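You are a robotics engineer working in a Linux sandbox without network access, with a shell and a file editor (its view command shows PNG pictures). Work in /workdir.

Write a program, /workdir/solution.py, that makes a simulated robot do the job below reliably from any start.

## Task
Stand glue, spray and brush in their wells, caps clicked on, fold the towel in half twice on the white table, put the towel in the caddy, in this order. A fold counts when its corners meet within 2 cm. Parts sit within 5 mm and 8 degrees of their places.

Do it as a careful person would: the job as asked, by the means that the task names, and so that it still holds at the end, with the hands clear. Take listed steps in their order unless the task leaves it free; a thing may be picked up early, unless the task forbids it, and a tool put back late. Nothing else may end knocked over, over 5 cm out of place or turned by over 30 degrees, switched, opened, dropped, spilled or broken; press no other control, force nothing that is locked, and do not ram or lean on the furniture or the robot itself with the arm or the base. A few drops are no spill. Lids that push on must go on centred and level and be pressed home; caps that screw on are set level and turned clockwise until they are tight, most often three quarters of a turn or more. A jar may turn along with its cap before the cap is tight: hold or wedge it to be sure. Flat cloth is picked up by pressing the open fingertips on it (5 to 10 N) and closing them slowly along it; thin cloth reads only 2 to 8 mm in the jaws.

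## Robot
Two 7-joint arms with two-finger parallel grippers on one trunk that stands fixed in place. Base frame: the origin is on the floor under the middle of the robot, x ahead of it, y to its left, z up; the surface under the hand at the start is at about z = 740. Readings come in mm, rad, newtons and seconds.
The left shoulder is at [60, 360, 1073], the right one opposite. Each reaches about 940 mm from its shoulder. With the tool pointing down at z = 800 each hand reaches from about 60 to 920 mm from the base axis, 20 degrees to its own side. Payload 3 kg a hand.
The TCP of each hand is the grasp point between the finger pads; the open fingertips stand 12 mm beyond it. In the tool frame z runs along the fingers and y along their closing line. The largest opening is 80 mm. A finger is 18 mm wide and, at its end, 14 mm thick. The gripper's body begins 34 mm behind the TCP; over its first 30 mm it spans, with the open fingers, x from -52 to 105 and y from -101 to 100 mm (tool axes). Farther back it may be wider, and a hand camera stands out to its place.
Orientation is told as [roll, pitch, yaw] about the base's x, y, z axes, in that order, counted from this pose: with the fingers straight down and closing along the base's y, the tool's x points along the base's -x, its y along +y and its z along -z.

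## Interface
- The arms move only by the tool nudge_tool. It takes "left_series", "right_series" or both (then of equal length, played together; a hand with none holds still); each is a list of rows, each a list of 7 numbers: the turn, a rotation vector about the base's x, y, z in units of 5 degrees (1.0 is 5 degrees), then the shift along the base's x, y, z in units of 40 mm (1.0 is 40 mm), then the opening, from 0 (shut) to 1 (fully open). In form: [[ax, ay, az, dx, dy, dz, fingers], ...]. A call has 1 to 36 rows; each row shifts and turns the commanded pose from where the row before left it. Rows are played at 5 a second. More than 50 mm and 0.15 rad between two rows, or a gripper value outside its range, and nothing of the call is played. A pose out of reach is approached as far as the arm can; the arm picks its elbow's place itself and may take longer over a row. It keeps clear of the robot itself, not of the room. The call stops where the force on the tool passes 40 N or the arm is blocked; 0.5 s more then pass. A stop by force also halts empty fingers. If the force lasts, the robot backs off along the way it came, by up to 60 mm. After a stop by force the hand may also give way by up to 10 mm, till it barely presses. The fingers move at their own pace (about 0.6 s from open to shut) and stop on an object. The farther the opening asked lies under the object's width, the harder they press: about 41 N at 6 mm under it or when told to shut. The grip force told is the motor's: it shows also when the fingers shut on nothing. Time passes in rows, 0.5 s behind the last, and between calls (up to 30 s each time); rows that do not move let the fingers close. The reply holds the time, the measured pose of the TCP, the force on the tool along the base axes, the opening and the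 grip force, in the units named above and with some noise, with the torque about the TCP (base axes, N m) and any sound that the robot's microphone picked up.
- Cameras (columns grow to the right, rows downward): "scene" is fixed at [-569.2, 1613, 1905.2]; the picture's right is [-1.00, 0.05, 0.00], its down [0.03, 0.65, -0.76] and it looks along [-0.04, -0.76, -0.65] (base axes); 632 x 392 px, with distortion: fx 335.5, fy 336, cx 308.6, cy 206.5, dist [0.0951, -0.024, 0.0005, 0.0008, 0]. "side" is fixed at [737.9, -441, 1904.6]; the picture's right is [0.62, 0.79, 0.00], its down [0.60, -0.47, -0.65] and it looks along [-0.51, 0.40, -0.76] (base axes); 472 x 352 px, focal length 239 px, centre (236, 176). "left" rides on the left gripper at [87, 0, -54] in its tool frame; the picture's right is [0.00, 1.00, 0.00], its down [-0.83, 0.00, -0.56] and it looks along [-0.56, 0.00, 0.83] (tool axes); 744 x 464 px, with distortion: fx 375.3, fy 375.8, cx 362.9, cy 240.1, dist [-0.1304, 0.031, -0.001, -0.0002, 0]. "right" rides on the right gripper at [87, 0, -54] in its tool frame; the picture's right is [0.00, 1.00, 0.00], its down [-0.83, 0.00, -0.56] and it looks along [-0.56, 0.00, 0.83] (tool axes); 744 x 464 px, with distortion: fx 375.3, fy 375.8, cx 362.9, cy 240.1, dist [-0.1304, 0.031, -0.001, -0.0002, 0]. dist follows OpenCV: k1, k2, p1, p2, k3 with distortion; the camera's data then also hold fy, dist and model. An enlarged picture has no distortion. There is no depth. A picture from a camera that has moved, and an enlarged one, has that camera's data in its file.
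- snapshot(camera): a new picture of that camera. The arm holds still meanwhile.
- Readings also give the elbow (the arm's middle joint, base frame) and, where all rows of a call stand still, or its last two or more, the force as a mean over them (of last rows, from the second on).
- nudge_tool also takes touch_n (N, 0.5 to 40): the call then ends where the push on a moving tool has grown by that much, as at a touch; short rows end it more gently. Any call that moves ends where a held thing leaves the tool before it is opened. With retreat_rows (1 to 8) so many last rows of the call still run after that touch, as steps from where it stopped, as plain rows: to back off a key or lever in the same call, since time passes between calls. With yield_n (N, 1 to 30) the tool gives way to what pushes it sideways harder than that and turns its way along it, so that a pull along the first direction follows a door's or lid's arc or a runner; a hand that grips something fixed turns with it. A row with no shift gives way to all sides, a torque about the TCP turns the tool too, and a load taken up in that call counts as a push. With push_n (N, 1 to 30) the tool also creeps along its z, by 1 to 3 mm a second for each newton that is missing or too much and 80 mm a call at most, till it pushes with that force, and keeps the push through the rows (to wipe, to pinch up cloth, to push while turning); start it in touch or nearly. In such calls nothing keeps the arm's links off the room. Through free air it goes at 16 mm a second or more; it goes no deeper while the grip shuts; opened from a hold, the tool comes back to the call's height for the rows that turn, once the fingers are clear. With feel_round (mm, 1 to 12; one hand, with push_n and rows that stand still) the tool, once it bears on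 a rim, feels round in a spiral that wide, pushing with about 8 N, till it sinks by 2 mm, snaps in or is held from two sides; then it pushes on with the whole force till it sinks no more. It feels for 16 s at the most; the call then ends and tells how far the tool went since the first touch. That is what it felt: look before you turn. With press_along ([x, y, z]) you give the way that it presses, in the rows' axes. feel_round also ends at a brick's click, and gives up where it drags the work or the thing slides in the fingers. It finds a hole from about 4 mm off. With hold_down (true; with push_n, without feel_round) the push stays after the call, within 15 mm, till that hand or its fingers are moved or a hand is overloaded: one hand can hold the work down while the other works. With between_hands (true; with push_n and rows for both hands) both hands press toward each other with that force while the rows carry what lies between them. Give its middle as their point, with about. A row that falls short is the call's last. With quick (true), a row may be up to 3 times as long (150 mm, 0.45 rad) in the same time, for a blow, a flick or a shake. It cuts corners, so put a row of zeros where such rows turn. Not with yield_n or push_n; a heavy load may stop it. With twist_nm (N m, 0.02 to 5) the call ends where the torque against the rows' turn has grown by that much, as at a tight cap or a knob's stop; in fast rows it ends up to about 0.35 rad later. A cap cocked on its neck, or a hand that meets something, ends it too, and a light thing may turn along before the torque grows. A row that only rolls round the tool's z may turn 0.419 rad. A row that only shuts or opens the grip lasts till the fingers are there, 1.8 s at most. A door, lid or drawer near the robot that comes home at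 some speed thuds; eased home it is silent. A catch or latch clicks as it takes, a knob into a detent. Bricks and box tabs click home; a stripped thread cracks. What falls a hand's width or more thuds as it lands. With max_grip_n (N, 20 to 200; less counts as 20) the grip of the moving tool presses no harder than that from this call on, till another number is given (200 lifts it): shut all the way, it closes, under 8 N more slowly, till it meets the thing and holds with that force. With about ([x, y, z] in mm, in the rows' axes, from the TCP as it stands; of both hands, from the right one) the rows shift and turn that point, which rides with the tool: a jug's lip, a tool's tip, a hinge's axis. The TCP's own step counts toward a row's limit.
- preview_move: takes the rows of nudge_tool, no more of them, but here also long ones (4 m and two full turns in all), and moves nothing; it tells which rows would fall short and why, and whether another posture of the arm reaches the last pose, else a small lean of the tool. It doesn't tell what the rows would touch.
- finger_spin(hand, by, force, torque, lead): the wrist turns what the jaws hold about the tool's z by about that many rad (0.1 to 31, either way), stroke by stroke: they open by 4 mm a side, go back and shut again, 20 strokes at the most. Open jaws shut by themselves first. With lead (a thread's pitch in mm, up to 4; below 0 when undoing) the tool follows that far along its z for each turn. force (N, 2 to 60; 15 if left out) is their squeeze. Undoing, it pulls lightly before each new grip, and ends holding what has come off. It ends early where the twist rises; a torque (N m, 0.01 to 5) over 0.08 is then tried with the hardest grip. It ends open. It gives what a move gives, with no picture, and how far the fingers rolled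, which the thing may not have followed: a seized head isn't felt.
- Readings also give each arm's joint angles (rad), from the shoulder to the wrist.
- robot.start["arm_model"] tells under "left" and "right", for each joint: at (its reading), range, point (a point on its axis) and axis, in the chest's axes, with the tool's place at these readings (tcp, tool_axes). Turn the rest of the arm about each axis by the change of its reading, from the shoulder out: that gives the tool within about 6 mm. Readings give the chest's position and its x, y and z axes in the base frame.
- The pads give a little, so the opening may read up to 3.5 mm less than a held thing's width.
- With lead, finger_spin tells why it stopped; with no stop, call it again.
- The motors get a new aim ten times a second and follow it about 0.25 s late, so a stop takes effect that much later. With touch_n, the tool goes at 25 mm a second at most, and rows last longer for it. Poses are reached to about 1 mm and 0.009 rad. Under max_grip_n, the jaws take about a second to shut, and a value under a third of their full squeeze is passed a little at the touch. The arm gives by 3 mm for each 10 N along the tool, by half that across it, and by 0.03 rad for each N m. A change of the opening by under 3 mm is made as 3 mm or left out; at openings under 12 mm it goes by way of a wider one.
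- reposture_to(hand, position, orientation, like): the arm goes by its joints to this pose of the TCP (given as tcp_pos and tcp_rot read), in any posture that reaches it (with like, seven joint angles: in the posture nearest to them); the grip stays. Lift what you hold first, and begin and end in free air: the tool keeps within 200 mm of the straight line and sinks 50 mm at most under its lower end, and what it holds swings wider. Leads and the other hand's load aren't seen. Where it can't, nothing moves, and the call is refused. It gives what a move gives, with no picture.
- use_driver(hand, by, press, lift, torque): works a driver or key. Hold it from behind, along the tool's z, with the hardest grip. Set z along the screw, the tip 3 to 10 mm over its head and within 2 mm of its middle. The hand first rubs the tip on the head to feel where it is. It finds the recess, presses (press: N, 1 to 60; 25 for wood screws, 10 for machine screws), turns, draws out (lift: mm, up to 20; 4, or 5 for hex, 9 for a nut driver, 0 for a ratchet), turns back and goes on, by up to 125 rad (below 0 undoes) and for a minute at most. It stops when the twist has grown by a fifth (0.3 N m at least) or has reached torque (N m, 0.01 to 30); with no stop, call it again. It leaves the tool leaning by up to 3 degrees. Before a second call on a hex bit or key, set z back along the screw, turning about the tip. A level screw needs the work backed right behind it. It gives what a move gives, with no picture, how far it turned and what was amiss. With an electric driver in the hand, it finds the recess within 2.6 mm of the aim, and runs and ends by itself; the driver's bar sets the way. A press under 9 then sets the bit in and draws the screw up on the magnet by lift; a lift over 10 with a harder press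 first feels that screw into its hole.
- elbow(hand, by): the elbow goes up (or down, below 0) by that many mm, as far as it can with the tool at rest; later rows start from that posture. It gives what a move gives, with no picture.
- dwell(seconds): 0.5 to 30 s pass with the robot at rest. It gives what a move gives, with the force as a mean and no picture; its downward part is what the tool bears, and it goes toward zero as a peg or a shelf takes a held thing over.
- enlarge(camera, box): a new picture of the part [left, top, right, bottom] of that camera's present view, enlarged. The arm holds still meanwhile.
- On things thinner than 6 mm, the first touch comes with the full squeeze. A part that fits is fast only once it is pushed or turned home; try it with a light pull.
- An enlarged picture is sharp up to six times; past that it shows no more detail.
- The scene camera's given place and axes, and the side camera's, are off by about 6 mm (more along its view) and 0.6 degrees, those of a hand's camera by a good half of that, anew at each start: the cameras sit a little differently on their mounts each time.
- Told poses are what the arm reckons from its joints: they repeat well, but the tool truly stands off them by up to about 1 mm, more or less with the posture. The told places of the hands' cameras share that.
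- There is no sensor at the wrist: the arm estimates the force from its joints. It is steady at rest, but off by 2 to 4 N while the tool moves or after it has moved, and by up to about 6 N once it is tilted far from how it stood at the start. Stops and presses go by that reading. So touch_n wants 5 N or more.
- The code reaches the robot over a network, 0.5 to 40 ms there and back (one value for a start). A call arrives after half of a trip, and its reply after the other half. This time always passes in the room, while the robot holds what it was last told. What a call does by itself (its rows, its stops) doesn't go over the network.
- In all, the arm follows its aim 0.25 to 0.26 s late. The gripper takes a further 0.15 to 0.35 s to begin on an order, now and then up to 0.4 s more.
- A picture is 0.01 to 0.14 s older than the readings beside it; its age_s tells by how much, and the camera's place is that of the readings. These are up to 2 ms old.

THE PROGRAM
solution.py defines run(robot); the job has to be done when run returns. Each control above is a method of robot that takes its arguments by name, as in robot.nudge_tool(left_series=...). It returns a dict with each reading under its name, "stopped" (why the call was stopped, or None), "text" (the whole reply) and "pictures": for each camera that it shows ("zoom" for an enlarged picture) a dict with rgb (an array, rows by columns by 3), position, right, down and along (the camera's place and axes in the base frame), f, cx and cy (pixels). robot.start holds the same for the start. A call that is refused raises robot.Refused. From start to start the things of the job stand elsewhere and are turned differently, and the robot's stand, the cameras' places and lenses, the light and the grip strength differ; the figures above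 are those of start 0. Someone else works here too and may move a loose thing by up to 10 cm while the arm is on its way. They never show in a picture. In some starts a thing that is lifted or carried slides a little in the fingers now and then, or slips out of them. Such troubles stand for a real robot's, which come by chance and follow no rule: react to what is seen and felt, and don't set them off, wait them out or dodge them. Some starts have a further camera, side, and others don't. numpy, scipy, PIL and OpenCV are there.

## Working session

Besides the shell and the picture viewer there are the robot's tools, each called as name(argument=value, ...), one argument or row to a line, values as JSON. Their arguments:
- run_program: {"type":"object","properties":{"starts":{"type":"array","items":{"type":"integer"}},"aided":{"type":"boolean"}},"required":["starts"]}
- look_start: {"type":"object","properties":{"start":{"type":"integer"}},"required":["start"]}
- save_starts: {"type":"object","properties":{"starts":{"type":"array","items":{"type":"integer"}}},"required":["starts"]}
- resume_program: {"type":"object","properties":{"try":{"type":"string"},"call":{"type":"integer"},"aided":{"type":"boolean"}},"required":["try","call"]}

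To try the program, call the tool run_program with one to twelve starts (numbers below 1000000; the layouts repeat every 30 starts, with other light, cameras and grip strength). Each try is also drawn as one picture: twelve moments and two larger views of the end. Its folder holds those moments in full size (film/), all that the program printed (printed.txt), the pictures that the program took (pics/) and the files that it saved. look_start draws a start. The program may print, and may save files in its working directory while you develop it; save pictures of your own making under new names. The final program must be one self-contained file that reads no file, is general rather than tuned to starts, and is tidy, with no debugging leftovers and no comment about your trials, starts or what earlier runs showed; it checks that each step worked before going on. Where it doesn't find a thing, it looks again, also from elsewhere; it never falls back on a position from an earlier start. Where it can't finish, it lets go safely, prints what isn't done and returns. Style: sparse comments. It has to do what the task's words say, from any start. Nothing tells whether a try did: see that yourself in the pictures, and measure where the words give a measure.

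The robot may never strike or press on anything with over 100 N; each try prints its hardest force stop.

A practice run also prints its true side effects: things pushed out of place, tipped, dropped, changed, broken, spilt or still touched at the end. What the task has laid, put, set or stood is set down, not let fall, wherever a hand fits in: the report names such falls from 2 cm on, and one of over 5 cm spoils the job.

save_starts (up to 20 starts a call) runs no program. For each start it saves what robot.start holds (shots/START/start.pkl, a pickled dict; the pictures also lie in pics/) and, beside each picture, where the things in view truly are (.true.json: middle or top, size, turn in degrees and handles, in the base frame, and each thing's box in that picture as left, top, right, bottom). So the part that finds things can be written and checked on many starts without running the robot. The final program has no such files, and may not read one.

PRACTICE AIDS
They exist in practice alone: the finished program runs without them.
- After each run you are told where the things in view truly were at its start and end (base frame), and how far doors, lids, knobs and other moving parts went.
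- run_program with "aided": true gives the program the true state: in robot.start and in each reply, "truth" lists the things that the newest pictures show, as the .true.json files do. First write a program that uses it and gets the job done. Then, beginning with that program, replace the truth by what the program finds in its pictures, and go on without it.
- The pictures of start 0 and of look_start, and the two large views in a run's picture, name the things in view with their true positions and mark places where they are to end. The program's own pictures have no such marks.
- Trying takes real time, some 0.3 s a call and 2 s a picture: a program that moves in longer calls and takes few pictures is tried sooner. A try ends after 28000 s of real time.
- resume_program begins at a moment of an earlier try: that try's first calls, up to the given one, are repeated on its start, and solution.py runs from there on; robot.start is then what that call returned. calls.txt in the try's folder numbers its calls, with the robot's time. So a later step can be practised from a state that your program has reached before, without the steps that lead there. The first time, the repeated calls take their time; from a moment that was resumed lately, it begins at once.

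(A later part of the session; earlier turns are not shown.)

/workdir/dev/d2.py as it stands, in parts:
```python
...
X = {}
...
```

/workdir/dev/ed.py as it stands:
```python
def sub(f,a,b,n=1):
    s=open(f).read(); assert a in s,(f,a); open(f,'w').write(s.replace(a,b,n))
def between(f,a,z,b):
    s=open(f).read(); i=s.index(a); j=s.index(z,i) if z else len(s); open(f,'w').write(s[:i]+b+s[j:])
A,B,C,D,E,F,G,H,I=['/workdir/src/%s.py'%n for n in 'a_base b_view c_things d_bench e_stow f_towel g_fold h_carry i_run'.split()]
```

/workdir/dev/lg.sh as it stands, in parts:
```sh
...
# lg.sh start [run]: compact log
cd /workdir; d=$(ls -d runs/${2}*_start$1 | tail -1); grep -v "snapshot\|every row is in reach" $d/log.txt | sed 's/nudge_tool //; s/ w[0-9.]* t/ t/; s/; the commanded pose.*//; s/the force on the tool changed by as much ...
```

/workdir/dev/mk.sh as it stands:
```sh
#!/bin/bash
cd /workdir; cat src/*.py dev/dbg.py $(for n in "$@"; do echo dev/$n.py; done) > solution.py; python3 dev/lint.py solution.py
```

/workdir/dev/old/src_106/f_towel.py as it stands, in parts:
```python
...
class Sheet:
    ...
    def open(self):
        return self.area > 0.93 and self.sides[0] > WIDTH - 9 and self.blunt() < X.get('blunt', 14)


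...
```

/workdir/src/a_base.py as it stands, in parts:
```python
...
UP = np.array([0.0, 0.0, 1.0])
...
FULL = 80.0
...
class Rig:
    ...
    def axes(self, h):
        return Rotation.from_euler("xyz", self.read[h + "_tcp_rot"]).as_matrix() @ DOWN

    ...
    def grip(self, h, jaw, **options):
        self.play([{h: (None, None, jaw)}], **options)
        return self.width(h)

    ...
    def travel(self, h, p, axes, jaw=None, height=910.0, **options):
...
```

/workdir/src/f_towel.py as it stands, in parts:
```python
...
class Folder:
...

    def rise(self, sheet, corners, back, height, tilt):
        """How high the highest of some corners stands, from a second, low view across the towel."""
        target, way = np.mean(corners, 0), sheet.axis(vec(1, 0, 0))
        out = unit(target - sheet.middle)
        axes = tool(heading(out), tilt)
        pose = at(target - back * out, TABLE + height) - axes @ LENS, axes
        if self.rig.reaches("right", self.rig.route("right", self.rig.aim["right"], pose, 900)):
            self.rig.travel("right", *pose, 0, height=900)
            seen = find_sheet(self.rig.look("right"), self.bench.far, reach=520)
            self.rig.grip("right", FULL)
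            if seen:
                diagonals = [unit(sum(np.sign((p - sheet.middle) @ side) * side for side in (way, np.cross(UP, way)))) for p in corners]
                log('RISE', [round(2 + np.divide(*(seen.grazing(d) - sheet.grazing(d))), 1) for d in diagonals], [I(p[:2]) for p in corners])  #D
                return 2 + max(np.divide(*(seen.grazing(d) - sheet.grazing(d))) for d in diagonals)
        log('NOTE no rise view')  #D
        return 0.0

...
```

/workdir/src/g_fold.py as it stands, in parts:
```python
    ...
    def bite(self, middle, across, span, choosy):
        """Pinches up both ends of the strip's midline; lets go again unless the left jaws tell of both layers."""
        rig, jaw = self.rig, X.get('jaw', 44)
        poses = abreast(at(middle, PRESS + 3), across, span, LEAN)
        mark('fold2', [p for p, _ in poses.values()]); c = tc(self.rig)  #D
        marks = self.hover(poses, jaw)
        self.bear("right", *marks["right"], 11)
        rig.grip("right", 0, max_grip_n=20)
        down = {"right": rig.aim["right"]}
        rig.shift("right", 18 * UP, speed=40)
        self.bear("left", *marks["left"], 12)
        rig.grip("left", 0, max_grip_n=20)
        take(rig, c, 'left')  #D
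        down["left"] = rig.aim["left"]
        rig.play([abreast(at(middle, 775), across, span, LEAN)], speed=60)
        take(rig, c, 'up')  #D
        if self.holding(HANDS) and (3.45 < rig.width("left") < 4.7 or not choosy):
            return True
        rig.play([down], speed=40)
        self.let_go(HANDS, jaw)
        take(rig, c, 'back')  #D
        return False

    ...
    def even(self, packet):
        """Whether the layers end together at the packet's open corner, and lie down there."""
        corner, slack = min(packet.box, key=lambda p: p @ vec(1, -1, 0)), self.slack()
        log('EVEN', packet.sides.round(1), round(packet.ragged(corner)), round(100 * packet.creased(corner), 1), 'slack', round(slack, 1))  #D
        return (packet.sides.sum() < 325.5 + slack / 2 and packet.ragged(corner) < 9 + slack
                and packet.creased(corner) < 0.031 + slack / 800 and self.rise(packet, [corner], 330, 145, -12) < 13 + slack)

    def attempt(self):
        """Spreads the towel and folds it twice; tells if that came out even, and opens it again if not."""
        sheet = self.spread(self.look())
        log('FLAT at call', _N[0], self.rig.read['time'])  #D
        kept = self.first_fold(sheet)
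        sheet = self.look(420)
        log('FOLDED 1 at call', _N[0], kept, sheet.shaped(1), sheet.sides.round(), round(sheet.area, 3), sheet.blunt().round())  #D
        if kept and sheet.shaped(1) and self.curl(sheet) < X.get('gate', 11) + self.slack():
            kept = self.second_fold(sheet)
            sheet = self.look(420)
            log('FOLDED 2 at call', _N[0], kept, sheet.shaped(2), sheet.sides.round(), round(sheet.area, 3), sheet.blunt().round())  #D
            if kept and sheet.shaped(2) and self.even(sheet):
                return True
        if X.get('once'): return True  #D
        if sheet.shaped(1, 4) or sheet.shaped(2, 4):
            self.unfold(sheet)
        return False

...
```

run_program(
  starts=[46,49,54,56,62,64,65,55,58,57,59,51],
  aided=true,
)

```text
start 46: the program ran to its end; ended at 43 s after 20 calls; force stops 0; side effects: none; picture: runs/117_start46/film.png
truly, at the start (base frame, mm): glue stick middle [534.0, 142.0, 786.0], turned -14.0 degrees; bed spray middle [416.0, 172.0, 792.0], turned -14.0 degrees; nozzle brush middle [445.0, 43.0, 752.0], turned 76.0 degrees; glue cap middle [401.0, 114.0, 757.0], turned -14.0 degrees; spray cap middle [519.0, 84.0, 760.0], turned -14.0 degrees; towel middle [436.0, -273.0, 767.0], its own corners [[382.0, -262.0, 749.0], [417.0, -354.0, 759.0], [372.0, -283.0, 803.0], [485.0, -183.0, 743.0]], 21% lying open; white table top [646.0, -283.0, 740.0], turned -90.0 degrees; caddy top [461.0, 104.0, 744.0], turned -14.0 degrees; caddy middle [468.0, 133.0, 756.0], turned -14.0 degrees; fan carrier middle [636.0, 539.0, 764.0], turned 0.0 degrees
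truly, at the end (base frame, mm): glue stick middle [534.0, 142.0, 786.0], turned -14.0 degrees; bed spray middle [416.0, 172.0, 792.0], turned -14.0 degrees; nozzle brush middle [445.0, 43.0, 752.0], turned 76.0 degrees; glue cap middle [401.0, 114.0, 757.0], turned -14.0 degrees; spray cap middle [519.0, 84.0, 760.0], turned -14.0 degrees; towel middle [592.0, -266.0, 745.0], its own corners [[403.0, -183.0, 741.0], [538.0, -454.0, 756.0], [602.0, -364.0, 746.0], [687.0, -86.0, 757.0]], 73% lying open; white table top [646.0, -283.0, 740.0], turned -90.0 degrees; caddy top [461.0, 104.0, 744.0], turned -14.0 degrees; winder leaflet middle [935.0, -393.0, 873.0], turned -90.0 degrees; box leaflet middle [935.0, 57.0, 873.0], turned -90.0 degrees; caddy middle [468.0, 133.0, 756.0], turned -14.0 degrees; teal t-shirt middle [750.0, -752.0, 775.0], its own corners (two of the hem, then the upper outer ends) [[775.0, -812.0, 741.0], [727.0, -761.0, 741.0], [761.0, -644.0, 741.0], [789.0, -728.0, 741.0]], the middle of its top edge [772.0, -736.0, 816.0], 17% lying open; folded teal t-shirt middle [470.0, -737.0, 750.0], turned -91.0 degrees; folded teal t-shirt middle [461.0, -741.0, 771.0], turned -89.0 degrees
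solution.py:1699: RuntimeWarning: invalid value encountered in scalar power
  return {h: (p + 5 * (axes[2, 2] + 1) ** 0.5 * UP, axes, 44) for h, (p, axes) in poses(ahead - 36, z).items()} | {"speed": speed}

start 49: the program ran to its end; ended at 178 s after 106 calls; force stops 0; side effects: none; picture: runs/117_start49/film.png
truly, at the start (base frame, mm): glue stick middle [444.0, 283.0, 786.0], turned 163.0 degrees; bed spray middle [561.0, 248.0, 792.0], turned 163.0 degrees; nozzle brush middle [538.0, 378.0, 752.0], turned -107.0 degrees; glue cap middle [578.0, 305.0, 757.0], turned 163.0 degrees; spray cap middle [462.0, 340.0, 760.0], turned 163.0 degrees; towel middle [439.0, -152.0, 771.0], its own corners [[402.0, -170.0, 741.0], [477.0, -245.0, 746.0], [393.0, -159.0, 780.0], [476.0, -50.0, 741.0]], 18% lying open; white table top [646.0, -233.0, 740.0], turned -90.0 degrees; caddy top [520.0, 318.0, 744.0], turned 163.0 degrees; caddy middle [511.0, 289.0, 756.0], turned 163.0 degrees; box leaflet middle [935.0, 107.0, 873.0], turned -90.0 degrees; fan carrier middle [636.0, 589.0, 764.0], turned 0.0 degrees
truly, at the end (base frame, mm): glue stick middle [444.0, 283.0, 786.0], turned 163.0 degrees; bed spray middle [561.0, 248.0, 792.0], turned 163.0 degrees; nozzle brush middle [538.0, 378.0, 752.0], turned -107.0 degrees; glue cap middle [578.0, 305.0, 757.0], turned 163.0 degrees; spray cap middle [462.0, 340.0, 760.0], turned 163.0 degrees; towel middle [488.0, -41.0, 744.0], its own corners [[424.0, 39.0, 741.0], [418.0, 35.0, 746.0], [416.0, 41.0, 743.0], [417.0, 35.0, 742.0]], 26% lying open; white table top [646.0, -233.0, 740.0], turned -90.0 degrees; caddy top [520.0, 318.0, 744.0], turned 163.0 degrees; caddy middle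 [511.0, 289.0, 756.0], turned 163.0 degrees; winder leaflet middle [935.0, -343.0, 873.0], turned -90.0 degrees; box leaflet middle [935.0, 107.0, 873.0], turned -90.0 degrees; fan carrier middle [636.0, 589.0, 764.0], turned 0.0 degrees

start 54: the program ran to its end; ended at 392 s after 222 calls; force stops 0; side effects: none; picture: runs/117_start54/film.png
truly, at the start (base frame, mm): glue stick middle [538.0, 120.0, 786.0], turned -20.0 degrees; bed spray middle [423.0, 162.0, 792.0], turned -20.0 degrees; nozzle brush middle [439.0, 31.0, 752.0], turned 70.0 degrees; glue cap middle [403.0, 106.0, 757.0], turned -20.0 degrees; spray cap middle [517.0, 64.0, 760.0], turned -20.0 degrees; towel middle [457.0, -262.0, 765.0], its own corners [[417.0, -278.0, 742.0], [486.0, -343.0, 744.0], [401.0, -327.0, 741.0], [453.0, -149.0, 741.0]], 17% lying open; white table top [646.0, -283.0, 740.0], turned -90.0 degrees; caddy top [461.0, 90.0, 744.0], turned -20.0 degrees; caddy middle [471.0, 118.0, 756.0], turned -20.0 degrees; fan carrier middle [636.0, 539.0, 764.0], turned 0.0 degrees
truly, at the end (base frame, mm): glue stick middle [538.0, 120.0, 786.0], turned -20.0 degrees; bed spray middle [423.0, 162.0, 792.0], turned -20.0 degrees; nozzle brush middle [439.0, 31.0, 752.0], turned 70.0 degrees; glue cap middle [403.0, 106.0, 757.0], turned -20.0 degrees; spray cap middle [517.0, 64.0, 760.0], turned -20.0 degrees; towel middle [490.0, -216.0, 744.0], its own corners [[418.0, -143.0, 742.0], [416.0, -147.0, 746.0], [410.0, -146.0, 743.0], [411.0, -148.0, 741.0]], 26% lying open; white table top [646.0, -283.0, 740.0], turned -90.0 degrees; caddy top [461.0, 90.0, 744.0], turned -20.0 degrees; caddy middle [471.0, 118.0, 756.0], turned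 -20.0 degrees; winder leaflet middle [935.0, -393.0, 873.0], turned -90.0 degrees; fan carrier middle [636.0, 539.0, 764.0], turned 0.0 degrees

start 56: the program ran to its end; ended at 296 s after 161 calls; force stops 0; side effects: none; picture: runs/117_start56/film.png
truly, at the start (base frame, mm): glue stick middle [614.0, 72.0, 786.0], turned -96.0 degrees; bed spray middle [627.0, 193.0, 792.0], turned -96.0 degrees; nozzle brush middle [503.0, 146.0, 752.0], turned -6.0 degrees; glue cap middle [567.0, 200.0, 757.0], turned -96.0 degrees; spray cap middle [555.0, 78.0, 760.0], turned -96.0 degrees; towel middle [566.0, -277.0, 763.0], its own corners [[524.0, -285.0, 741.0], [559.0, -379.0, 760.0], [562.0, -264.0, 796.0], [620.0, -171.0, 741.0]], 24% lying open; white table top [746.0, -283.0, 740.0], turned -90.0 degrees; caddy top [566.0, 139.0, 744.0], turned -96.0 degrees; caddy middle [596.0, 136.0, 756.0], turned -96.0 degrees; fan carrier middle [736.0, 539.0, 764.0], turned 0.0 degrees
truly, at the end (base frame, mm): glue stick middle [614.0, 72.0, 786.0], turned -96.0 degrees; bed spray middle [627.0, 193.0, 792.0], turned -96.0 degrees; nozzle brush middle [503.0, 146.0, 752.0], turned -6.0 degrees; glue cap middle [567.0, 200.0, 757.0], turned -96.0 degrees; spray cap middle [555.0, 78.0, 760.0], turned -96.0 degrees; towel middle [526.0, -151.0, 744.0], its own corners [[457.0, -74.0, 743.0], [455.0, -81.0, 757.0], [447.0, -84.0, 756.0], [450.0, -82.0, 752.0]], 26% lying open; white table top [746.0, -283.0, 740.0], turned -90.0 degrees; caddy top [566.0, 139.0, 744.0], turned -96.0 degrees; caddy middle [596.0, 136.0, 756.0], turned -96.0 degrees

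start 62: the program ran to its end; ended at 238 s after 131 calls; force stops 0; side effects: none; picture: runs/117_start62/film.png
truly, at the start (base frame, mm): glue stick middle [455.0, 82.0, 786.0], turned -133.0 degrees; bed spray middle [538.0, 171.0, 792.0], turned -133.0 degrees; nozzle brush middle [412.0, 208.0, 752.0], turned -43.0 degrees; glue cap middle [495.0, 212.0, 757.0], turned -133.0 degrees; spray cap middle [411.0, 123.0, 760.0], turned -133.0 degrees; towel middle [454.0, -276.0, 763.0], its own corners [[396.0, -277.0, 752.0], [459.0, -368.0, 749.0], [410.0, -301.0, 795.0], [470.0, -143.0, 741.0]], 25% lying open; white table top [646.0, -333.0, 740.0], turned -90.0 degrees; caddy top [457.0, 165.0, 744.0], turned -133.0 degrees; caddy middle [479.0, 144.0, 756.0], turned -133.0 degrees; fan carrier middle [636.0, 489.0, 764.0], turned 0.0 degrees; winder leaflet middle [935.0, -443.0, 873.0], turned -90.0 degrees
truly, at the end (base frame, mm): glue stick middle [455.0, 82.0, 786.0], turned -133.0 degrees; bed spray middle [538.0, 171.0, 792.0], turned -133.0 degrees; nozzle brush middle [412.0, 208.0, 752.0], turned -43.0 degrees; glue cap middle [495.0, 212.0, 757.0], turned -133.0 degrees; spray cap middle [411.0, 123.0, 760.0], turned -133.0 degrees; towel middle [489.0, -196.0, 743.0], its own corners [[418.0, -121.0, 742.0], [414.0, -124.0, 748.0], [410.0, -126.0, 746.0], [410.0, -123.0, 742.0]], 27% lying open; white table top [646.0, -333.0, 740.0], turned -90.0 degrees; caddy top [457.0, 165.0, 744.0], turned -133.0 degrees; caddy middle [479.0, 144.0, 756.0], turned -133.0 degrees; fan carrier middle [636.0, 489.0, 764.0], turned 0.0 degrees; winder leaflet middle [935.0, -443.0, 873.0], turned -90.0 degrees

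start 64: the program ran to its end; ended at 241 s after 136 calls; force stops 0; side effects: none; picture: runs/117_start64/film.png
truly, at the start (base frame, mm): glue stick middle [444.0, 26.0, 786.0], turned -97.0 degrees; bed spray middle [459.0, 147.0, 792.0], turned -97.0 degrees; nozzle brush middle [335.0, 102.0, 752.0], turned -7.0 degrees; glue cap middle [400.0, 154.0, 757.0], turned -97.0 degrees; spray cap middle [384.0, 33.0, 760.0], turned -97.0 degrees; towel middle [459.0, -289.0, 765.0], its own corners [[409.0, -304.0, 744.0], [484.0, -377.0, 757.0], [405.0, -321.0, 810.0], [448.0, -155.0, 741.0]], 23% lying open; white table top [646.0, -333.0, 740.0], turned -90.0 degrees; caddy top [397.0, 94.0, 744.0], turned -97.0 degrees; caddy middle [427.0, 90.0, 756.0], turned -97.0 degrees; fan carrier middle [636.0, 489.0, 764.0], turned 0.0 degrees
truly, at the end (base frame, mm): glue stick middle [444.0, 26.0, 786.0], turned -97.0 degrees; bed spray middle [459.0, 147.0, 792.0], turned -97.0 degrees; nozzle brush middle [335.0, 102.0, 752.0], turned -7.0 degrees; glue cap middle [400.0, 154.0, 757.0], turned -97.0 degrees; spray cap middle [384.0, 33.0, 760.0], turned -97.0 degrees; towel middle [486.0, -206.0, 744.0], its own corners [[412.0, -136.0, 741.0], [412.0, -134.0, 748.0], [407.0, -135.0, 748.0], [406.0, -136.0, 743.0]], 26% lying open; white table top [646.0, -333.0, 740.0], turned -90.0 degrees; caddy top [397.0, 94.0, 744.0], turned -97.0 degrees; caddy middle [427.0, 90.0, 756.0], turned -97.0 degrees; fan carrier middle [636.0, 489.0, 764.0], turned 0.0 degrees; winder leaflet middle [935.0, -443.0, 873.0], turned -90.0 degrees

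start 65: the program ran to its end; ended at 37 s after 19 calls; force stops 0; side effects: none; picture: runs/117_start65/film.png
truly, at the start (base frame, mm): glue stick middle [456.0, 385.0, 786.0], turned 141.0 degrees; bed spray middle [551.0, 309.0, 792.0], turned 141.0 degrees; nozzle brush middle [579.0, 438.0, 752.0], turned -129.0 degrees; glue cap middle [589.0, 356.0, 757.0], turned 141.0 degrees; spray cap middle [493.0, 432.0, 760.0], turned 141.0 degrees; towel middle [531.0, -126.0, 766.0], its own corners [[486.0, -145.0, 741.0], [560.0, -223.0, 745.0], [467.0, -180.0, 744.0], [519.0, -8.0, 741.0]], 19% lying open; white table top [696.0, -183.0, 740.0], turned -90.0 degrees; caddy top [539.0, 389.0, 744.0], turned 141.0 degrees; caddy middle [520.0, 366.0, 756.0], turned 141.0 degrees; box leaflet middle [985.0, 157.0, 873.0], turned -90.0 degrees; fan carrier middle [686.0, 639.0, 764.0], turned 0.0 degrees; winder leaflet middle [985.0, -293.0, 873.0], turned -90.0 degrees
truly, at the end (base frame, mm): glue stick middle [456.0, 385.0, 786.0], turned 141.0 degrees; bed spray middle [551.0, 309.0, 792.0], turned 141.0 degrees; nozzle brush middle [579.0, 438.0, 752.0], turned -129.0 degrees; glue cap middle [589.0, 356.0, 757.0], turned 141.0 degrees; spray cap middle [493.0, 432.0, 760.0], turned 141.0 degrees; towel middle [591.0, -114.0, 748.0], its own corners [[415.0, -135.0, 741.0], [634.0, -303.0, 768.0], [564.0, -81.0, 755.0], [636.0, 56.0, 745.0]], 54% lying open; white table top [696.0, -183.0, 740.0], turned -90.0 degrees; caddy top [539.0, 389.0, 744.0], turned 141.0 degrees; caddy middle [520.0, 366.0, 756.0], turned 141.0 degrees; folded teal t-shirt middle [519.0, -637.0, 750.0], turned -91.0 degrees; winder leaflet middle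 [985.0, -293.0, 873.0], turned -90.0 degrees; folded teal t-shirt middle [511.0, -641.0, 771.0], turned -89.0 degrees; box leaflet middle [985.0, 157.0, 873.0], turned -90.0 degrees; teal t-shirt middle [800.0, -652.0, 775.0], its own corners (two of the hem, then the upper outer ends) [[824.0, -712.0, 741.0], [777.0, -662.0, 741.0], [810.0, -545.0, 741.0], [839.0, -628.0, 741.0]], the middle of its top edge [822.0, -636.0, 816.0], 17% lying open
solution.py:1699: RuntimeWarning: invalid value encountered in scalar power
  return {h: (p + 5 * (axes[2, 2] + 1) ** 0.5 * UP, axes, 44) for h, (p, axes) in poses(ahead - 36, z).items()} | {"speed": speed}

start 55: the program ran to its end; ended at 39 s after 19 calls; force stops 0; side effects: none; picture: runs/117_start55/film.png
truly, at the start (base frame, mm): glue stick middle [488.0, 141.0, 786.0], turned -99.0 degrees; bed spray middle [507.0, 261.0, 792.0], turned -99.0 degrees; nozzle brush middle [381.0, 221.0, 752.0], turned -9.0 degrees; glue cap middle [448.0, 271.0, 757.0], turned -99.0 degrees; spray cap middle [429.0, 150.0, 760.0], turned -99.0 degrees; towel middle [466.0, -270.0, 766.0], its own corners [[411.0, -283.0, 751.0], [486.0, -359.0, 741.0], [409.0, -321.0, 782.0], [427.0, -164.0, 741.0]], 20% lying open; white table top [646.0, -233.0, 740.0], turned -90.0 degrees; caddy top [443.0, 211.0, 744.0], turned -99.0 degrees; caddy middle [473.0, 206.0, 756.0], turned -99.0 degrees; fan carrier middle [636.0, 589.0, 764.0], turned 0.0 degrees; box leaflet middle [935.0, 107.0, 873.0], turned -90.0 degrees; winder leaflet middle [935.0, -343.0, 873.0], turned -90.0 degrees
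truly, at the end (base frame, mm): glue stick middle [488.0, 141.0, 786.0], turned -99.0 degrees; bed spray middle [507.0, 261.0, 792.0], turned -99.0 degrees; nozzle brush middle [381.0, 221.0, 752.0], turned -9.0 degrees; glue cap middle [448.0, 271.0, 757.0], turned -99.0 degrees; spray cap middle [429.0, 150.0, 760.0], turned -99.0 degrees; towel middle [590.0, -242.0, 748.0], its own corners [[484.0, -279.0, 742.0], [612.0, -430.0, 741.0], [457.0, -244.0, 746.0], [631.0, -31.0, 754.0]], 46% lying open; white table top [646.0, -233.0, 740.0], turned -90.0 degrees; caddy top [443.0, 211.0, 744.0], turned -99.0 degrees; caddy middle [473.0, 206.0, 756.0], turned -99.0 degrees; winder leaflet middle [935.0, -343.0, 873.0], turned -90.0 degrees; box leaflet middle [935.0, 107.0, 873.0], turned -90.0 degrees; teal t-shirt middle [750.0, -702.0, 775.0], its own corners (two of the hem, then the upper outer ends) [[774.0, -762.0, 741.0], [727.0, -712.0, 741.0], [760.0, -595.0, 741.0], [789.0, -678.0, 741.0]], the middle of its top edge [772.0, -686.0, 816.0], 17% lying open; folded teal t-shirt middle [469.0, -687.0, 750.0], turned -91.0 degrees; folded teal t-shirt middle [461.0, -691.0, 771.0], turned -89.0 degrees
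solution.py:1699: RuntimeWarning: invalid value encountered in scalar power
  return {h: (p + 5 * (axes[2, 2] + 1) ** 0.5 * UP, axes, 44) for h, (p, axes) in poses(ahead - 36, z).items()} | {"speed": speed}

start 58: the program ran to its end; ended at 43 s after 19 calls; force stops 0; side effects: none; picture: runs/117_start58/film.png
truly, at the start (base frame, mm): glue stick middle [544.0, 253.0, 786.0], turned 137.0 degrees; bed spray middle [633.0, 170.0, 792.0], turned 137.0 degrees; nozzle brush middle [670.0, 297.0, 752.0], turned -133.0 degrees; glue cap middle [674.0, 214.0, 757.0], turned 137.0 degrees; spray cap middle [585.0, 297.0, 760.0], turned 137.0 degrees; towel middle [518.0, -308.0, 765.0], its own corners [[481.0, -330.0, 741.0], [564.0, -408.0, 741.0], [472.0, -367.0, 788.0], [509.0, -162.0, 741.0]], 24% lying open; white table top [696.0, -283.0, 740.0], turned -90.0 degrees; caddy top [626.0, 251.0, 744.0], turned 137.0 degrees; caddy middle [606.0, 229.0, 756.0], turned 137.0 degrees; fan carrier middle [686.0, 539.0, 764.0], turned 0.0 degrees
truly, at the end (base frame, mm): glue stick middle [544.0, 253.0, 786.0], turned 137.0 degrees; bed spray middle [633.0, 170.0, 792.0], turned 137.0 degrees; nozzle brush middle [670.0, 297.0, 752.0], turned -133.0 degrees; glue cap middle [674.0, 214.0, 757.0], turned 137.0 degrees; spray cap middle [585.0, 297.0, 760.0], turned 137.0 degrees; towel middle [592.0, -230.0, 746.0], its own corners [[469.0, -251.0, 741.0], [677.0, -415.0, 742.0], [443.0, -269.0, 741.0], [651.0, -55.0, 766.0]], 47% lying open; white table top [696.0, -283.0, 740.0], turned -90.0 degrees; caddy top [626.0, 251.0, 744.0], turned 137.0 degrees; folded teal t-shirt middle [520.0, -737.0, 750.0], turned -91.0 degrees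; caddy middle [606.0, 229.0, 756.0], turned 137.0 degrees; folded teal t-shirt middle [511.0, -741.0, 771.0], turned -89.0 degrees; teal t-shirt middle [800.0, -752.0, 775.0], its own corners (two of the hem, then the upper outer ends) [[825.0, -812.0, 741.0], [777.0, -761.0, 741.0], [811.0, -644.0, 741.0], [839.0, -728.0, 741.0]], the middle of its top edge [822.0, -736.0, 816.0], 17% lying open; winder leaflet middle [985.0, -393.0, 873.0], turned -90.0 degrees; box leaflet middle [985.0, 57.0, 873.0], turned -90.0 degrees
solution.py:1699: RuntimeWarning: invalid value encountered in scalar power
  return {h: (p + 5 * (axes[2, 2] + 1) ** 0.5 * UP, axes, 44) for h, (p, axes) in poses(ahead - 36, z).items()} | {"speed": speed}

start 57: the program ran to its end; ended at 79 s after 38 calls; force stops 0; side effects: none; picture: runs/117_start57/film.png
truly, at the start (base frame, mm): glue stick middle [562.0, 199.0, 786.0], turned 104.0 degrees; bed spray middle [591.0, 81.0, 792.0], turned 104.0 degrees; nozzle brush middle [691.0, 167.0, 752.0], turned -166.0 degrees; glue cap middle [649.0, 95.0, 757.0], turned 104.0 degrees; spray cap middle [620.0, 214.0, 760.0], turned 104.0 degrees; towel middle [445.0, -292.0, 770.0], its own corners [[398.0, -308.0, 746.0], [449.0, -404.0, 741.0], [388.0, -350.0, 753.0], [472.0, -174.0, 741.0]], 18% lying open; white table top [646.0, -333.0, 740.0], turned -90.0 degrees; caddy top [630.0, 152.0, 744.0], turned 104.0 degrees; caddy middle [601.0, 145.0, 756.0], turned 104.0 degrees; fan carrier middle [636.0, 489.0, 764.0], turned 0.0 degrees
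truly, at the end (base frame, mm): glue stick middle [562.0, 199.0, 786.0], turned 104.0 degrees; bed spray middle [591.0, 81.0, 792.0], turned 104.0 degrees; nozzle brush middle [691.0, 167.0, 752.0], turned -166.0 degrees; glue cap middle [649.0, 95.0, 757.0], turned 104.0 degrees; spray cap middle [620.0, 214.0, 760.0], turned 104.0 degrees; towel middle [626.0, -288.0, 749.0], its own corners [[461.0, -312.0, 741.0], [685.0, -434.0, 741.0], [580.0, -268.0, 741.0], [689.0, -152.0, 745.0]], 45% lying open; caddy top [630.0, 152.0, 744.0], turned 104.0 degrees; winder leaflet middle [935.0, -443.0, 873.0], turned -90.0 degrees; box leaflet middle [935.0, 7.0, 873.0], turned -90.0 degrees; caddy middle [601.0, 145.0, 756.0], turned 104.0 degrees; teal t-shirt middle [750.0, -802.0, 775.0], its own corners (two of the hem, then the upper outer ends) [[774.0, -862.0, 741.0], [727.0, -812.0, 741.0], [760.0, -695.0, 741.0], [789.0, -778.0, 741.0]], the middle of its top edge [772.0, -786.0, 816.0], 17% lying open; folded teal t-shirt middle [469.0, -787.0, 750.0], turned -91.0 degrees; folded teal t-shirt middle [461.0, -791.0, 771.0], turned -89.0 degrees
solution.py:1699: RuntimeWarning: invalid value encountered in scalar power
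  return {h: (p + 5 * (axes[2, 2] + 1) ** 0.5 * UP, axes, 44) for h, (p, axes) in poses(ahead - 36, z).items()} | {"speed": speed}

start 59: the program ran to its end; ended at 43 s after 22 calls; force stops 0; side effects: none; picture: runs/117_start59/film.png
truly, at the start (base frame, mm): glue stick middle [438.0, 171.0, 786.0], turned 155.0 degrees; bed spray middle [549.0, 120.0, 792.0], turned 155.0 degrees; nozzle brush middle [544.0, 252.0, 752.0], turned -115.0 degrees; glue cap middle [574.0, 175.0, 757.0], turned 155.0 degrees; spray cap middle [463.0, 226.0, 760.0], turned 155.0 degrees; towel middle [450.0, -352.0, 766.0], its own corners [[404.0, -378.0, 741.0], [497.0, -454.0, 752.0], [414.0, -400.0, 792.0], [424.0, -220.0, 741.0]], 23% lying open; white table top [646.0, -333.0, 740.0], turned -90.0 degrees; caddy top [517.0, 195.0, 744.0], turned 155.0 degrees; fan carrier middle [636.0, 489.0, 764.0], turned 0.0 degrees; caddy middle [505.0, 168.0, 756.0], turned 155.0 degrees
truly, at the end (base frame, mm): glue stick middle [438.0, 171.0, 786.0], turned 155.0 degrees; bed spray middle [549.0, 120.0, 792.0], turned 155.0 degrees; nozzle brush middle [544.0, 252.0, 752.0], turned -115.0 degrees; glue cap middle [574.0, 175.0, 757.0], turned 155.0 degrees; spray cap middle [463.0, 226.0, 760.0], turned 155.0 degrees; towel middle [596.0, -303.0, 745.0], its own corners [[431.0, -332.0, 744.0], [639.0, -443.0, 742.0], [496.0, -295.0, 741.0], [625.0, -95.0, 742.0]], 56% lying open; white table top [646.0, -333.0, 740.0], turned -90.0 degrees; caddy top [517.0, 195.0, 744.0], turned 155.0 degrees; teal t-shirt middle [750.0, -802.0, 775.0], its own corners (two of the hem, then the upper outer ends) [[775.0, -862.0, 741.0], [727.0, -811.0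, 741.0], [761.0, -694.0, 741.0], [789.0, -778.0, 741.0]], the middle of its top edge [772.0, -786.0, 816.0], 17% lying open; winder leaflet middle [935.0, -443.0, 873.0], turned -90.0 degrees; caddy middle [505.0, 168.0, 756.0], turned 155.0 degrees; folded teal t-shirt middle [470.0, -787.0, 750.0], turned -91.0 degrees; folded teal t-shirt middle [461.0, -791.0, 771.0], turned -89.0 degrees; box leaflet middle [935.0, 7.0, 873.0], turned -90.0 degrees
solution.py:1699: RuntimeWarning: invalid value encountered in scalar power
  return {h: (p + 5 * (axes[2, 2] + 1) ** 0.5 * UP, axes, 44) for h, (p, axes) in poses(ahead - 36, z).items()} | {"speed": speed}

start 51: the program ran to its end; ended at 38 s after 19 calls; force stops 0; side effects: none; picture: runs/117_start51/film.png
truly, at the start (base frame, mm): glue stick middle [458.0, 105.0, 786.0], turned -127.0 degrees; bed spray middle [531.0, 203.0, 792.0], turned -127.0 degrees; nozzle brush middle [401.0, 226.0, 752.0], turned -37.0 degrees; glue cap middle [483.0, 239.0, 757.0], turned -127.0 degrees; spray cap middle [410.0, 141.0, 760.0], turned -127.0 degrees; towel middle [437.0, -252.0, 765.0], its own corners [[384.0, -249.0, 747.0], [430.0, -352.0, 750.0], [395.0, -250.0, 803.0], [493.0, -167.0, 741.0]], 21% lying open; white table top [646.0, -233.0, 740.0], turned -90.0 degrees; caddy top [451.0, 188.0, 744.0], turned -127.0 degrees; caddy middle [475.0, 170.0, 756.0], turned -127.0 degrees; fan carrier middle [636.0, 589.0, 764.0], turned 0.0 degrees; winder leaflet middle [935.0, -343.0, 873.0], turned -90.0 degrees
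truly, at the end (base frame, mm): glue stick middle [458.0, 105.0, 786.0], turned -127.0 degrees; bed spray middle [531.0, 203.0, 792.0], turned -127.0 degrees; nozzle brush middle [401.0, 226.0, 752.0], turned -37.0 degrees; glue cap middle [483.0, 239.0, 757.0], turned -127.0 degrees; spray cap middle [410.0, 141.0, 760.0], turned -127.0 degrees; towel middle [584.0, -263.0, 746.0], its own corners [[415.0, -275.0, 745.0], [649.0, -468.0, 741.0], [493.0, -245.0, 741.0], [628.0, -52.0, 741.0]], 57% lying open; caddy top [451.0, 188.0, 744.0], turned -127.0 degrees; teal t-shirt middle [750.0, -702.0, 775.0], its own corners (two of the hem, then the upper outer ends) [[775.0, -762.0, 741.0], [727.0, -711.0, 741.0], [761.0, -594.0, 741.0], [789.0, -678.0, 741.0]], the middle of its top edge [772.0, -686.0, 816.0], 17% lying open; folded teal t-shirt middle [470.0, -687.0, 750.0], turned -91.0 degrees; folded teal t-shirt middle [461.0, -691.0, 771.0], turned -89.0 degrees; caddy middle [475.0, 170.0, 756.0], turned -127.0 degrees; winder leaflet middle [935.0, -343.0, 873.0], turned -90.0 degrees; box leaflet middle [935.0, 107.0, 873.0], turned -90.0 degrees
solution.py:1699: RuntimeWarning: invalid value encountered in scalar power
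  return {h: (p + 5 * (axes[2, 2] + 1) ** 0.5 * UP, axes, 44) for h, (p, axes) in poses(ahead - 36, z).items()} | {"speed": speed}
```

```bash
cd /workdir && for s in 49 54 56 62 64; do echo == $s; grep -E "^(VAR|DRAPE|TAUT|SHEET|RISE|FLAT|STRIP|FOLDED|TAKE|AGAIN|REL PACK|EVEN|NOTE|CRASH|   own)" runs/117_start$s/log.txt | sed 's/np.float64//g' | awk '/^   own/{match($0,/\[\[.*\]\]/); o=substr($0,RSTART,RLENGTH); gsub(/\[-?[0-9]+, -?[0-9]+, /,"",o); next} /^TAUT/{t=$3; next} /^DRAPE/{d=$2; next} /^SHEET/{print t,d,$0,o; t="";d=""; next} {print}' | cut -c1-150; done
```

```text
== 49
VAR 5 41
  SHEET 1 area 0.18 [127. 205.] [ 445. -141.] [68. 12. 20. 43.] [741], 746], 780], 741]]
358 plain SHEET 2 area 0.50 [262. 304.] [ 595. -126.] [  2.  25. 201.  28.] [742], 754], 746], 741]]
228 plain SHEET 3 area 0.98 [313. 318.] [ 546. -145.] [4. 3. 5. 8.] [744], 741], 747], 766]]
RISE [(3.3), (1.5)] [[385, 8], [391, -305]]
FLAT at call 49 93.6
STRIP top-bottom [[0, -3, 11], [3, 0, 1]]
NOTE straightened right 0 [ 0.4  0.  -0.2  2.3  0.   0.8 -1.4]
  SHEET 4 area 0.50 [159. 317.] [486. -67.] [3. 6. 3. 4.] [752], 742], 741], 741]]
FOLDED 1 at call 70 True True [159. 317.] 0.497 [3. 6. 3. 4.]
RISE [(12.4), (3.2)] [[406, 91], [407, -226]]
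TAKE left [[6, 18, 3], [6, 18, 1], [3, 21, 13], [3, 21, 1]] [3.5, 3.8] [11, -1]
TAKE up [[4, 20, 2], [4, 20, 1], [6, 16, 13], [6, 16, 1]] [3.5, 3.8] [1, 1]
REL PACKET spread 8 / 9 [[6, 2, 1], [0, -2, 6], [-2, 4, 3], [0, -2, 2]] [30.1, 30.1]
  SHEET 5 area 0.25 [160. 161.] [489. -43.] [ 3.  2. 10.  5.] [741], 746], 743], 742]]
FOLDED 2 at call 101 True True [160. 161.] 0.251 [ 3.  2. 10.  5.]
EVEN [159.7 161.3] 0 2.1 slack 0.6
RISE [(-2.0)] [[414, 42]]
== 54
VAR 8 44
  SHEET 1 area 0.16 [107. 202.] [ 457. -257.] [25. 24. 69. 10.] [742], 744], 741], 741]]
194 plain SHEET 2 area 0.49 [231. 288.] [ 626. -290.] [ 1. 89. 59.  9.] [751], 762], 741], 745]]
223 plain SHEET 3 area 0.84 [273. 320.] [ 576. -292.] [14. 14.  2.  7.] [741], 741], 741], 756]]
221 plain SHEET 4 area 0.98 [314. 318.] [ 553. -276.] [ 6.  9. 17.  3.] [741], 743], 741], 741]]
  SHEET 5 area 0.98 [315. 318.] [ 552. -276.] [ 6.  9. 17.  4.] [741], 743], 741], 741]]
276 edge SHEET 6 area 0.98 [317. 319.] [ 542. -269.] [ 6. 10.  2. 11.] [750], 748], 742], 752]]
RISE [(13.8), (4.1)] [[389, -107], [379, -423]]
279 edge SHEET 7 area 1.00 [317. 318.] [ 540. -267.] [7. 2. 9. 4.] [742], 741], 750], 741]]
RISE [(2.8), (3.6)] [[381, -423], [383, -106]]
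FLAT at call 121 236.0
STRIP top-bottom [[-1, 2, 2], [1, 4, 2]]
  SHEET 8 area 0.51 [159. 320.] [ 489. -229.] [3. 5. 2. 4.] [747], 743], 741], 745]]
FOLDED 1 at call 140 True True [159. 320.] 0.507 [3. 5. 2. 4.]
RISE [(7.9), (0.0)] [[409, -69], [410, -389]]
TAKE left [[7, 20, 3], [6, 19, 1], [6, 22, 7], [5, 22, 5]] [7.4, 5.9] [10, -1]
TAKE up [[7, 20, 3], [6, 19, 1], [8, 17, 7], [7, 16, 5]] [6.8, 5.9] [1, -2]
TAKE back [[4, 4, 3], [4, 3, 1], [1, 3, 7], [1, 3, 5]] [43.7, 43.7] [-1, -3]
  SHEET 9 area 0.50 [158. 318.] [ 492. -228.] [4. 5. 3. 3.] [747], 743], 741], 745]]
AGAIN True [158. 318.] [4. 5. 3. 3.]
TAKE left [[6, 17, 3], [6, 18, 1], [4, 20, 7], [3, 19, 5]] [5.6, 4.7] [12, -2]
TAKE up [[6, 18, 3], [6, 18, 1], [6, 14, 7], [6, 14, 5]] [5.3, 4.7] [0, -1]
TAKE back [[5, 0, 3], [5, 1, 1], [1, -1, 7], [1, -2, 5]] [44.3, 43.7] [0, -1]
  SHEET 10 area 0.50 [160. 317.] [ 494. -226.] [5. 6. 3. 4.] [747], 743], 741], 745]]
AGAIN True [160. 317.] [5. 6. 3. 4.]
TAKE left [[3, 19, 3], [2, 19, 1], [5, 18, 7], [5, 18, 5]] [7.4, 7.4] [8, -3]
TAKE up [[3, 18, 3], [3, 18, 1], [6, 14, 7], [6, 14, 5]] [4.0, 7.4] [2, -2]
REL PACKET spread 9 / 9 [[4, 4, 2], [2, 0, 6], [-4, 0, 3], [-2, -2, 1]] [30.1, 30.1]
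  SHEET 11 area 0.26 [160. 162.] [ 493. -219.] [5. 4. 6. 3.] [742], 746], 743], 741]]
FOLDED 2 at call 217 True True [160. 162.] 0.257 [5. 4. 6. 3.]
EVEN [160.1 162.3] 0 1.6 slack 1.3
RISE [(-12.9)] [[409, -144]]
== 56
VAR 11 41
  SHEET 1 area 0.23 [158. 202.] [ 577. -274.] [45. 17. 65. 29.] [741], 760], 796], 741]]
329 plain SHEET 2 area 0.41 [189. 355.] [ 642. -237.] [149.   6.  10. 122.] [794], 764], 760], 741]]
211 plain SHEET 3 area 0.42 [203. 351.] [ 657. -225.] [ 17.   7. 160. 157.] [741], 741], 762], 772]]
319 plain SHEET 4 area 0.42 [215. 379.] [ 653. -292.] [169. 172.   3.  11.] [741], 778], 747], 742]]
242 plain SHEET 5 area 0.92 [310. 314.] [ 603. -271.] [12. 14.  5. 28.] [744], 741], 755], 741]]
265 plain SHEET 6 area 0.98 [316. 317.] [ 554. -251.] [ 6.  5. 39.  3.] [744], 750], 741], 750]]
  SHEET 7 area 0.99 [316. 317.] [ 556. -250.] [ 6.  5. 11.  3.] [744], 751], 741], 768]]
RISE [(1.3), (1.5)] [[418, -74], [382, -389]]
FLAT at call 111 219.0
STRIP top-bottom [[-1, -1, 5], [4, 6, 11]]
  SHEET 8 area 0.50 [158. 320.] [ 524. -211.] [5. 3. 2. 4.] [746], 758], 747], 741]]
FOLDED 1 at call 130 True True [158. 320.] 0.505 [5. 3. 2. 4.]
RISE [(8.2), (1.0)] [[445, -371], [445, -51]]
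TAKE left [[8, 14, 12], [10, 15, 8], [4, 25, 4], [4, 26, 1]] [4.4, 4.1] [12, -2]
TAKE up [[8, 13, 13], [10, 13, 8], [3, 25, 5], [4, 25, 1]] [4.4, 4.1] [-1, -2]
REL PACKET spread 14 / 19 [[4, 8, 3], [2, 0, 17], [-6, -2, 16], [-2, 0, 12]] [30.0, 30.0]
  SHEET 9 area 0.26 [162. 162.] [ 528. -156.] [6. 3. 7. 5.] [743], 757], 756], 752]]
FOLDED 2 at call 161 True True [162. 162.] 0.257 [6. 3. 7. 5.]
EVEN [161.5 161.8] 13 2.9 slack 1.0
== 62
VAR 10 44
  SHEET 1 area 0.24 [138. 215.] [ 472. -265.] [43. 32. 33. 10.] [752], 749], 795], 741]]
273 edge SHEET 2 area 0.76 [300. 310.] [ 592. -321.] [ 3. 29. 66. 25.] [741], 741], 744], 741]]
281 edge SHEET 3 area 0.98 [315. 317.] [ 545. -320.] [4. 7. 2. 2.] [744], 750], 741], 748]]
RISE [(9.7), (-1.1)] [[395, -157], [383, -472]]
284 edge SHEET 4 area 0.99 [316. 318.] [ 553. -316.] [6. 2. 9. 4.] [741], 741], 749], 756]]
RISE [(-3.6), (3.5)] [[385, -461], [410, -144]]
FLAT at call 76 150.3
STRIP top-bottom [[1, -1, 2], [2, 1, 2]]
  SHEET 5 area 0.51 [159. 320.] [ 490. -213.] [4. 2. 3. 4.] [745], 743], 741], 743]]
FOLDED 1 at call 95 True True [159. 320.] 0.507 [4. 2. 3. 4.]
RISE [(5.2), (-3.6)] [[412, -53], [410, -373]]
TAKE left [[8, 16, 3], [10, 15, 1], [3, 24, 5], [3, 24, 3]] [4.4, 4.0] [12, 1]
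TAKE up [[7, 18, 3], [9, 18, 1], [5, 20, 4], [5, 20, 3]] [4.4, 4.0] [0, 1]
REL PACKET spread 9 / 10 [[6, 2, 2], [2, 0, 8], [-2, -2, 6], [-2, 0, 2]] [29.6, 30.4]
  SHEET 6 area 0.26 [160. 165.] [ 494. -201.] [4. 4. 6. 4.] [742], 748], 746], 742]]
FOLDED 2 at call 126 True True [160. 165.] 0.26 [4. 4. 6. 4.]
EVEN [160.3 164.6] 0 1.7 slack 0.8
RISE [(6.9)] [[410, -123]]
== 64
VAR 1 41
  SHEET 1 area 0.23 [128. 218.] [ 474. -272.] [35. 23. 29.  9.] [744], 757], 810], 741]]
261 plain SHEET 2 area 0.73 [299. 301.] [ 578. -311.] [ 9. 73. 54. 18.] [742], 750], 745], 742]]
277 edge SHEET 3 area 0.98 [318. 318.] [ 541. -327.] [ 6. 10.  9. 21.] [742], 741], 741], 761]]
  SHEET 4 area 0.99 [318. 318.] [ 540. -325.] [7. 9. 6. 7.] [742], 741], 741], 762]]
RISE [(25.8), (1.2)] [[383, -166], [380, -484]]
288 edge SHEET 5 area 0.99 [316. 317.] [ 545. -324.] [5. 4. 4. 4.] [741], 742], 741], 741]]
RISE [(3.8), (7.6)] [[383, -478], [391, -161]]
FLAT at call 80 158.0
STRIP top-bottom [[1, -1, 2], [2, 2, 2]]
  SHEET 6 area 0.50 [159. 320.] [ 489. -220.] [5. 6. 3. 3.] [746], 744], 742], 744]]
FOLDED 1 at call 99 True True [159. 320.] 0.504 [5. 6. 3. 3.]
RISE [(10.4), (1.7)] [[408, -61], [411, -381]]
TAKE left [[8, 14, 4], [8, 14, 2], [4, 24, 6], [4, 24, 5]] [4.2, 4.0] [10, -1]
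TAKE up [[6, 18, 4], [6, 18, 2], [7, 17, 7], [7, 17, 5]] [4.0, 4.0] [0, -1]
REL PACKET spread 6 / 9 [[2, 0, 1], [2, 2, 8], [-2, 0, 8], [-4, 0, 3]] [30.2, 30.0]
  SHEET 7 area 0.26 [160. 162.] [ 491. -210.] [5. 3. 4. 4.] [741], 748], 748], 743]]
FOLDED 2 at call 131 True True [160. 162.] 0.257 [5. 3. 4. 4.]
EVEN [160.  162.5] 0 1.8 slack 0.8
RISE [(-14.8)] [[407, -133]]
```

```bash
cd /workdir && python3 - <<'EOF'
exec(open('dev/ed.py').read())
sub(F,'5 * (axes[2, 2] + 1) ** 0.5 * UP','5 * abs(axes[2, 2] + 1) ** 0.5 * UP')
sub(F,'def rise(self, sheet, corners, back, height, tilt):','def rise(self, sheet, corners, back, height, tilt, jaw):')
sub(F,'self.rig.travel("right", *pose, 0, height=900)','self.rig.travel("right", *pose, jaw, height=900)')
sub(F,'            self.rig.grip("right", FULL)\n','')
sub(F,'280, 0)\n','280, 0, 0)\n')
sub(G,'330, 145, -12)','330, 145, -12, FULL)')
sub(G,"        rig, jaw = self.rig, X.get('jaw', 44)\n","        rig, jaw = self.rig, 41\n")
sub(G,"X.get('gate', 11)","11")
sub(G,"        if X.get('once'): return True  #D\n","")
EOF
grep -n "def hover" -A6 src/g_fold.py; grep -n "def press" -A4 src/f_towel.py; echo "PATIENCE = 4.0" > dev/cap.py; bash dev/mk.sh d2 full cap
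```

```text
32:    def hover(self, poses, jaw):
33-        """Stops just over the poses; returns for each hand where to aim and the force that it reads in free air."""
34-        rig = self.rig
35-        self.go(self.approach(poses) + [{h: (p + 14 * UP, None, jaw) for h, (p, _) in poses.items()} | {"speed": 100}])
36-        return {h: (p + np.clip(rig.aim[h][0] - rig.pos(h), -2, 2), rig.force(h)[2]) for h, (p, _) in poses.items()}
37-
38-    def bear(self, h, p, free, force):
225:    def press(self, poses, jaw, force=8):
226-        """Sets the open fingertips on the cloth with about 8 N."""
227-        rig = self.rig
228-        self.go(self.approach(poses) + [{h: (p + 14 * UP, None, jaw) for h, (p, _) in poses.items()} | {"speed": 100}])
229-        lag = {h: np.clip(rig.aim[h][0] - rig.pos(h), -2, 2) for h in poses}
NO ATTR held setter 1010
```

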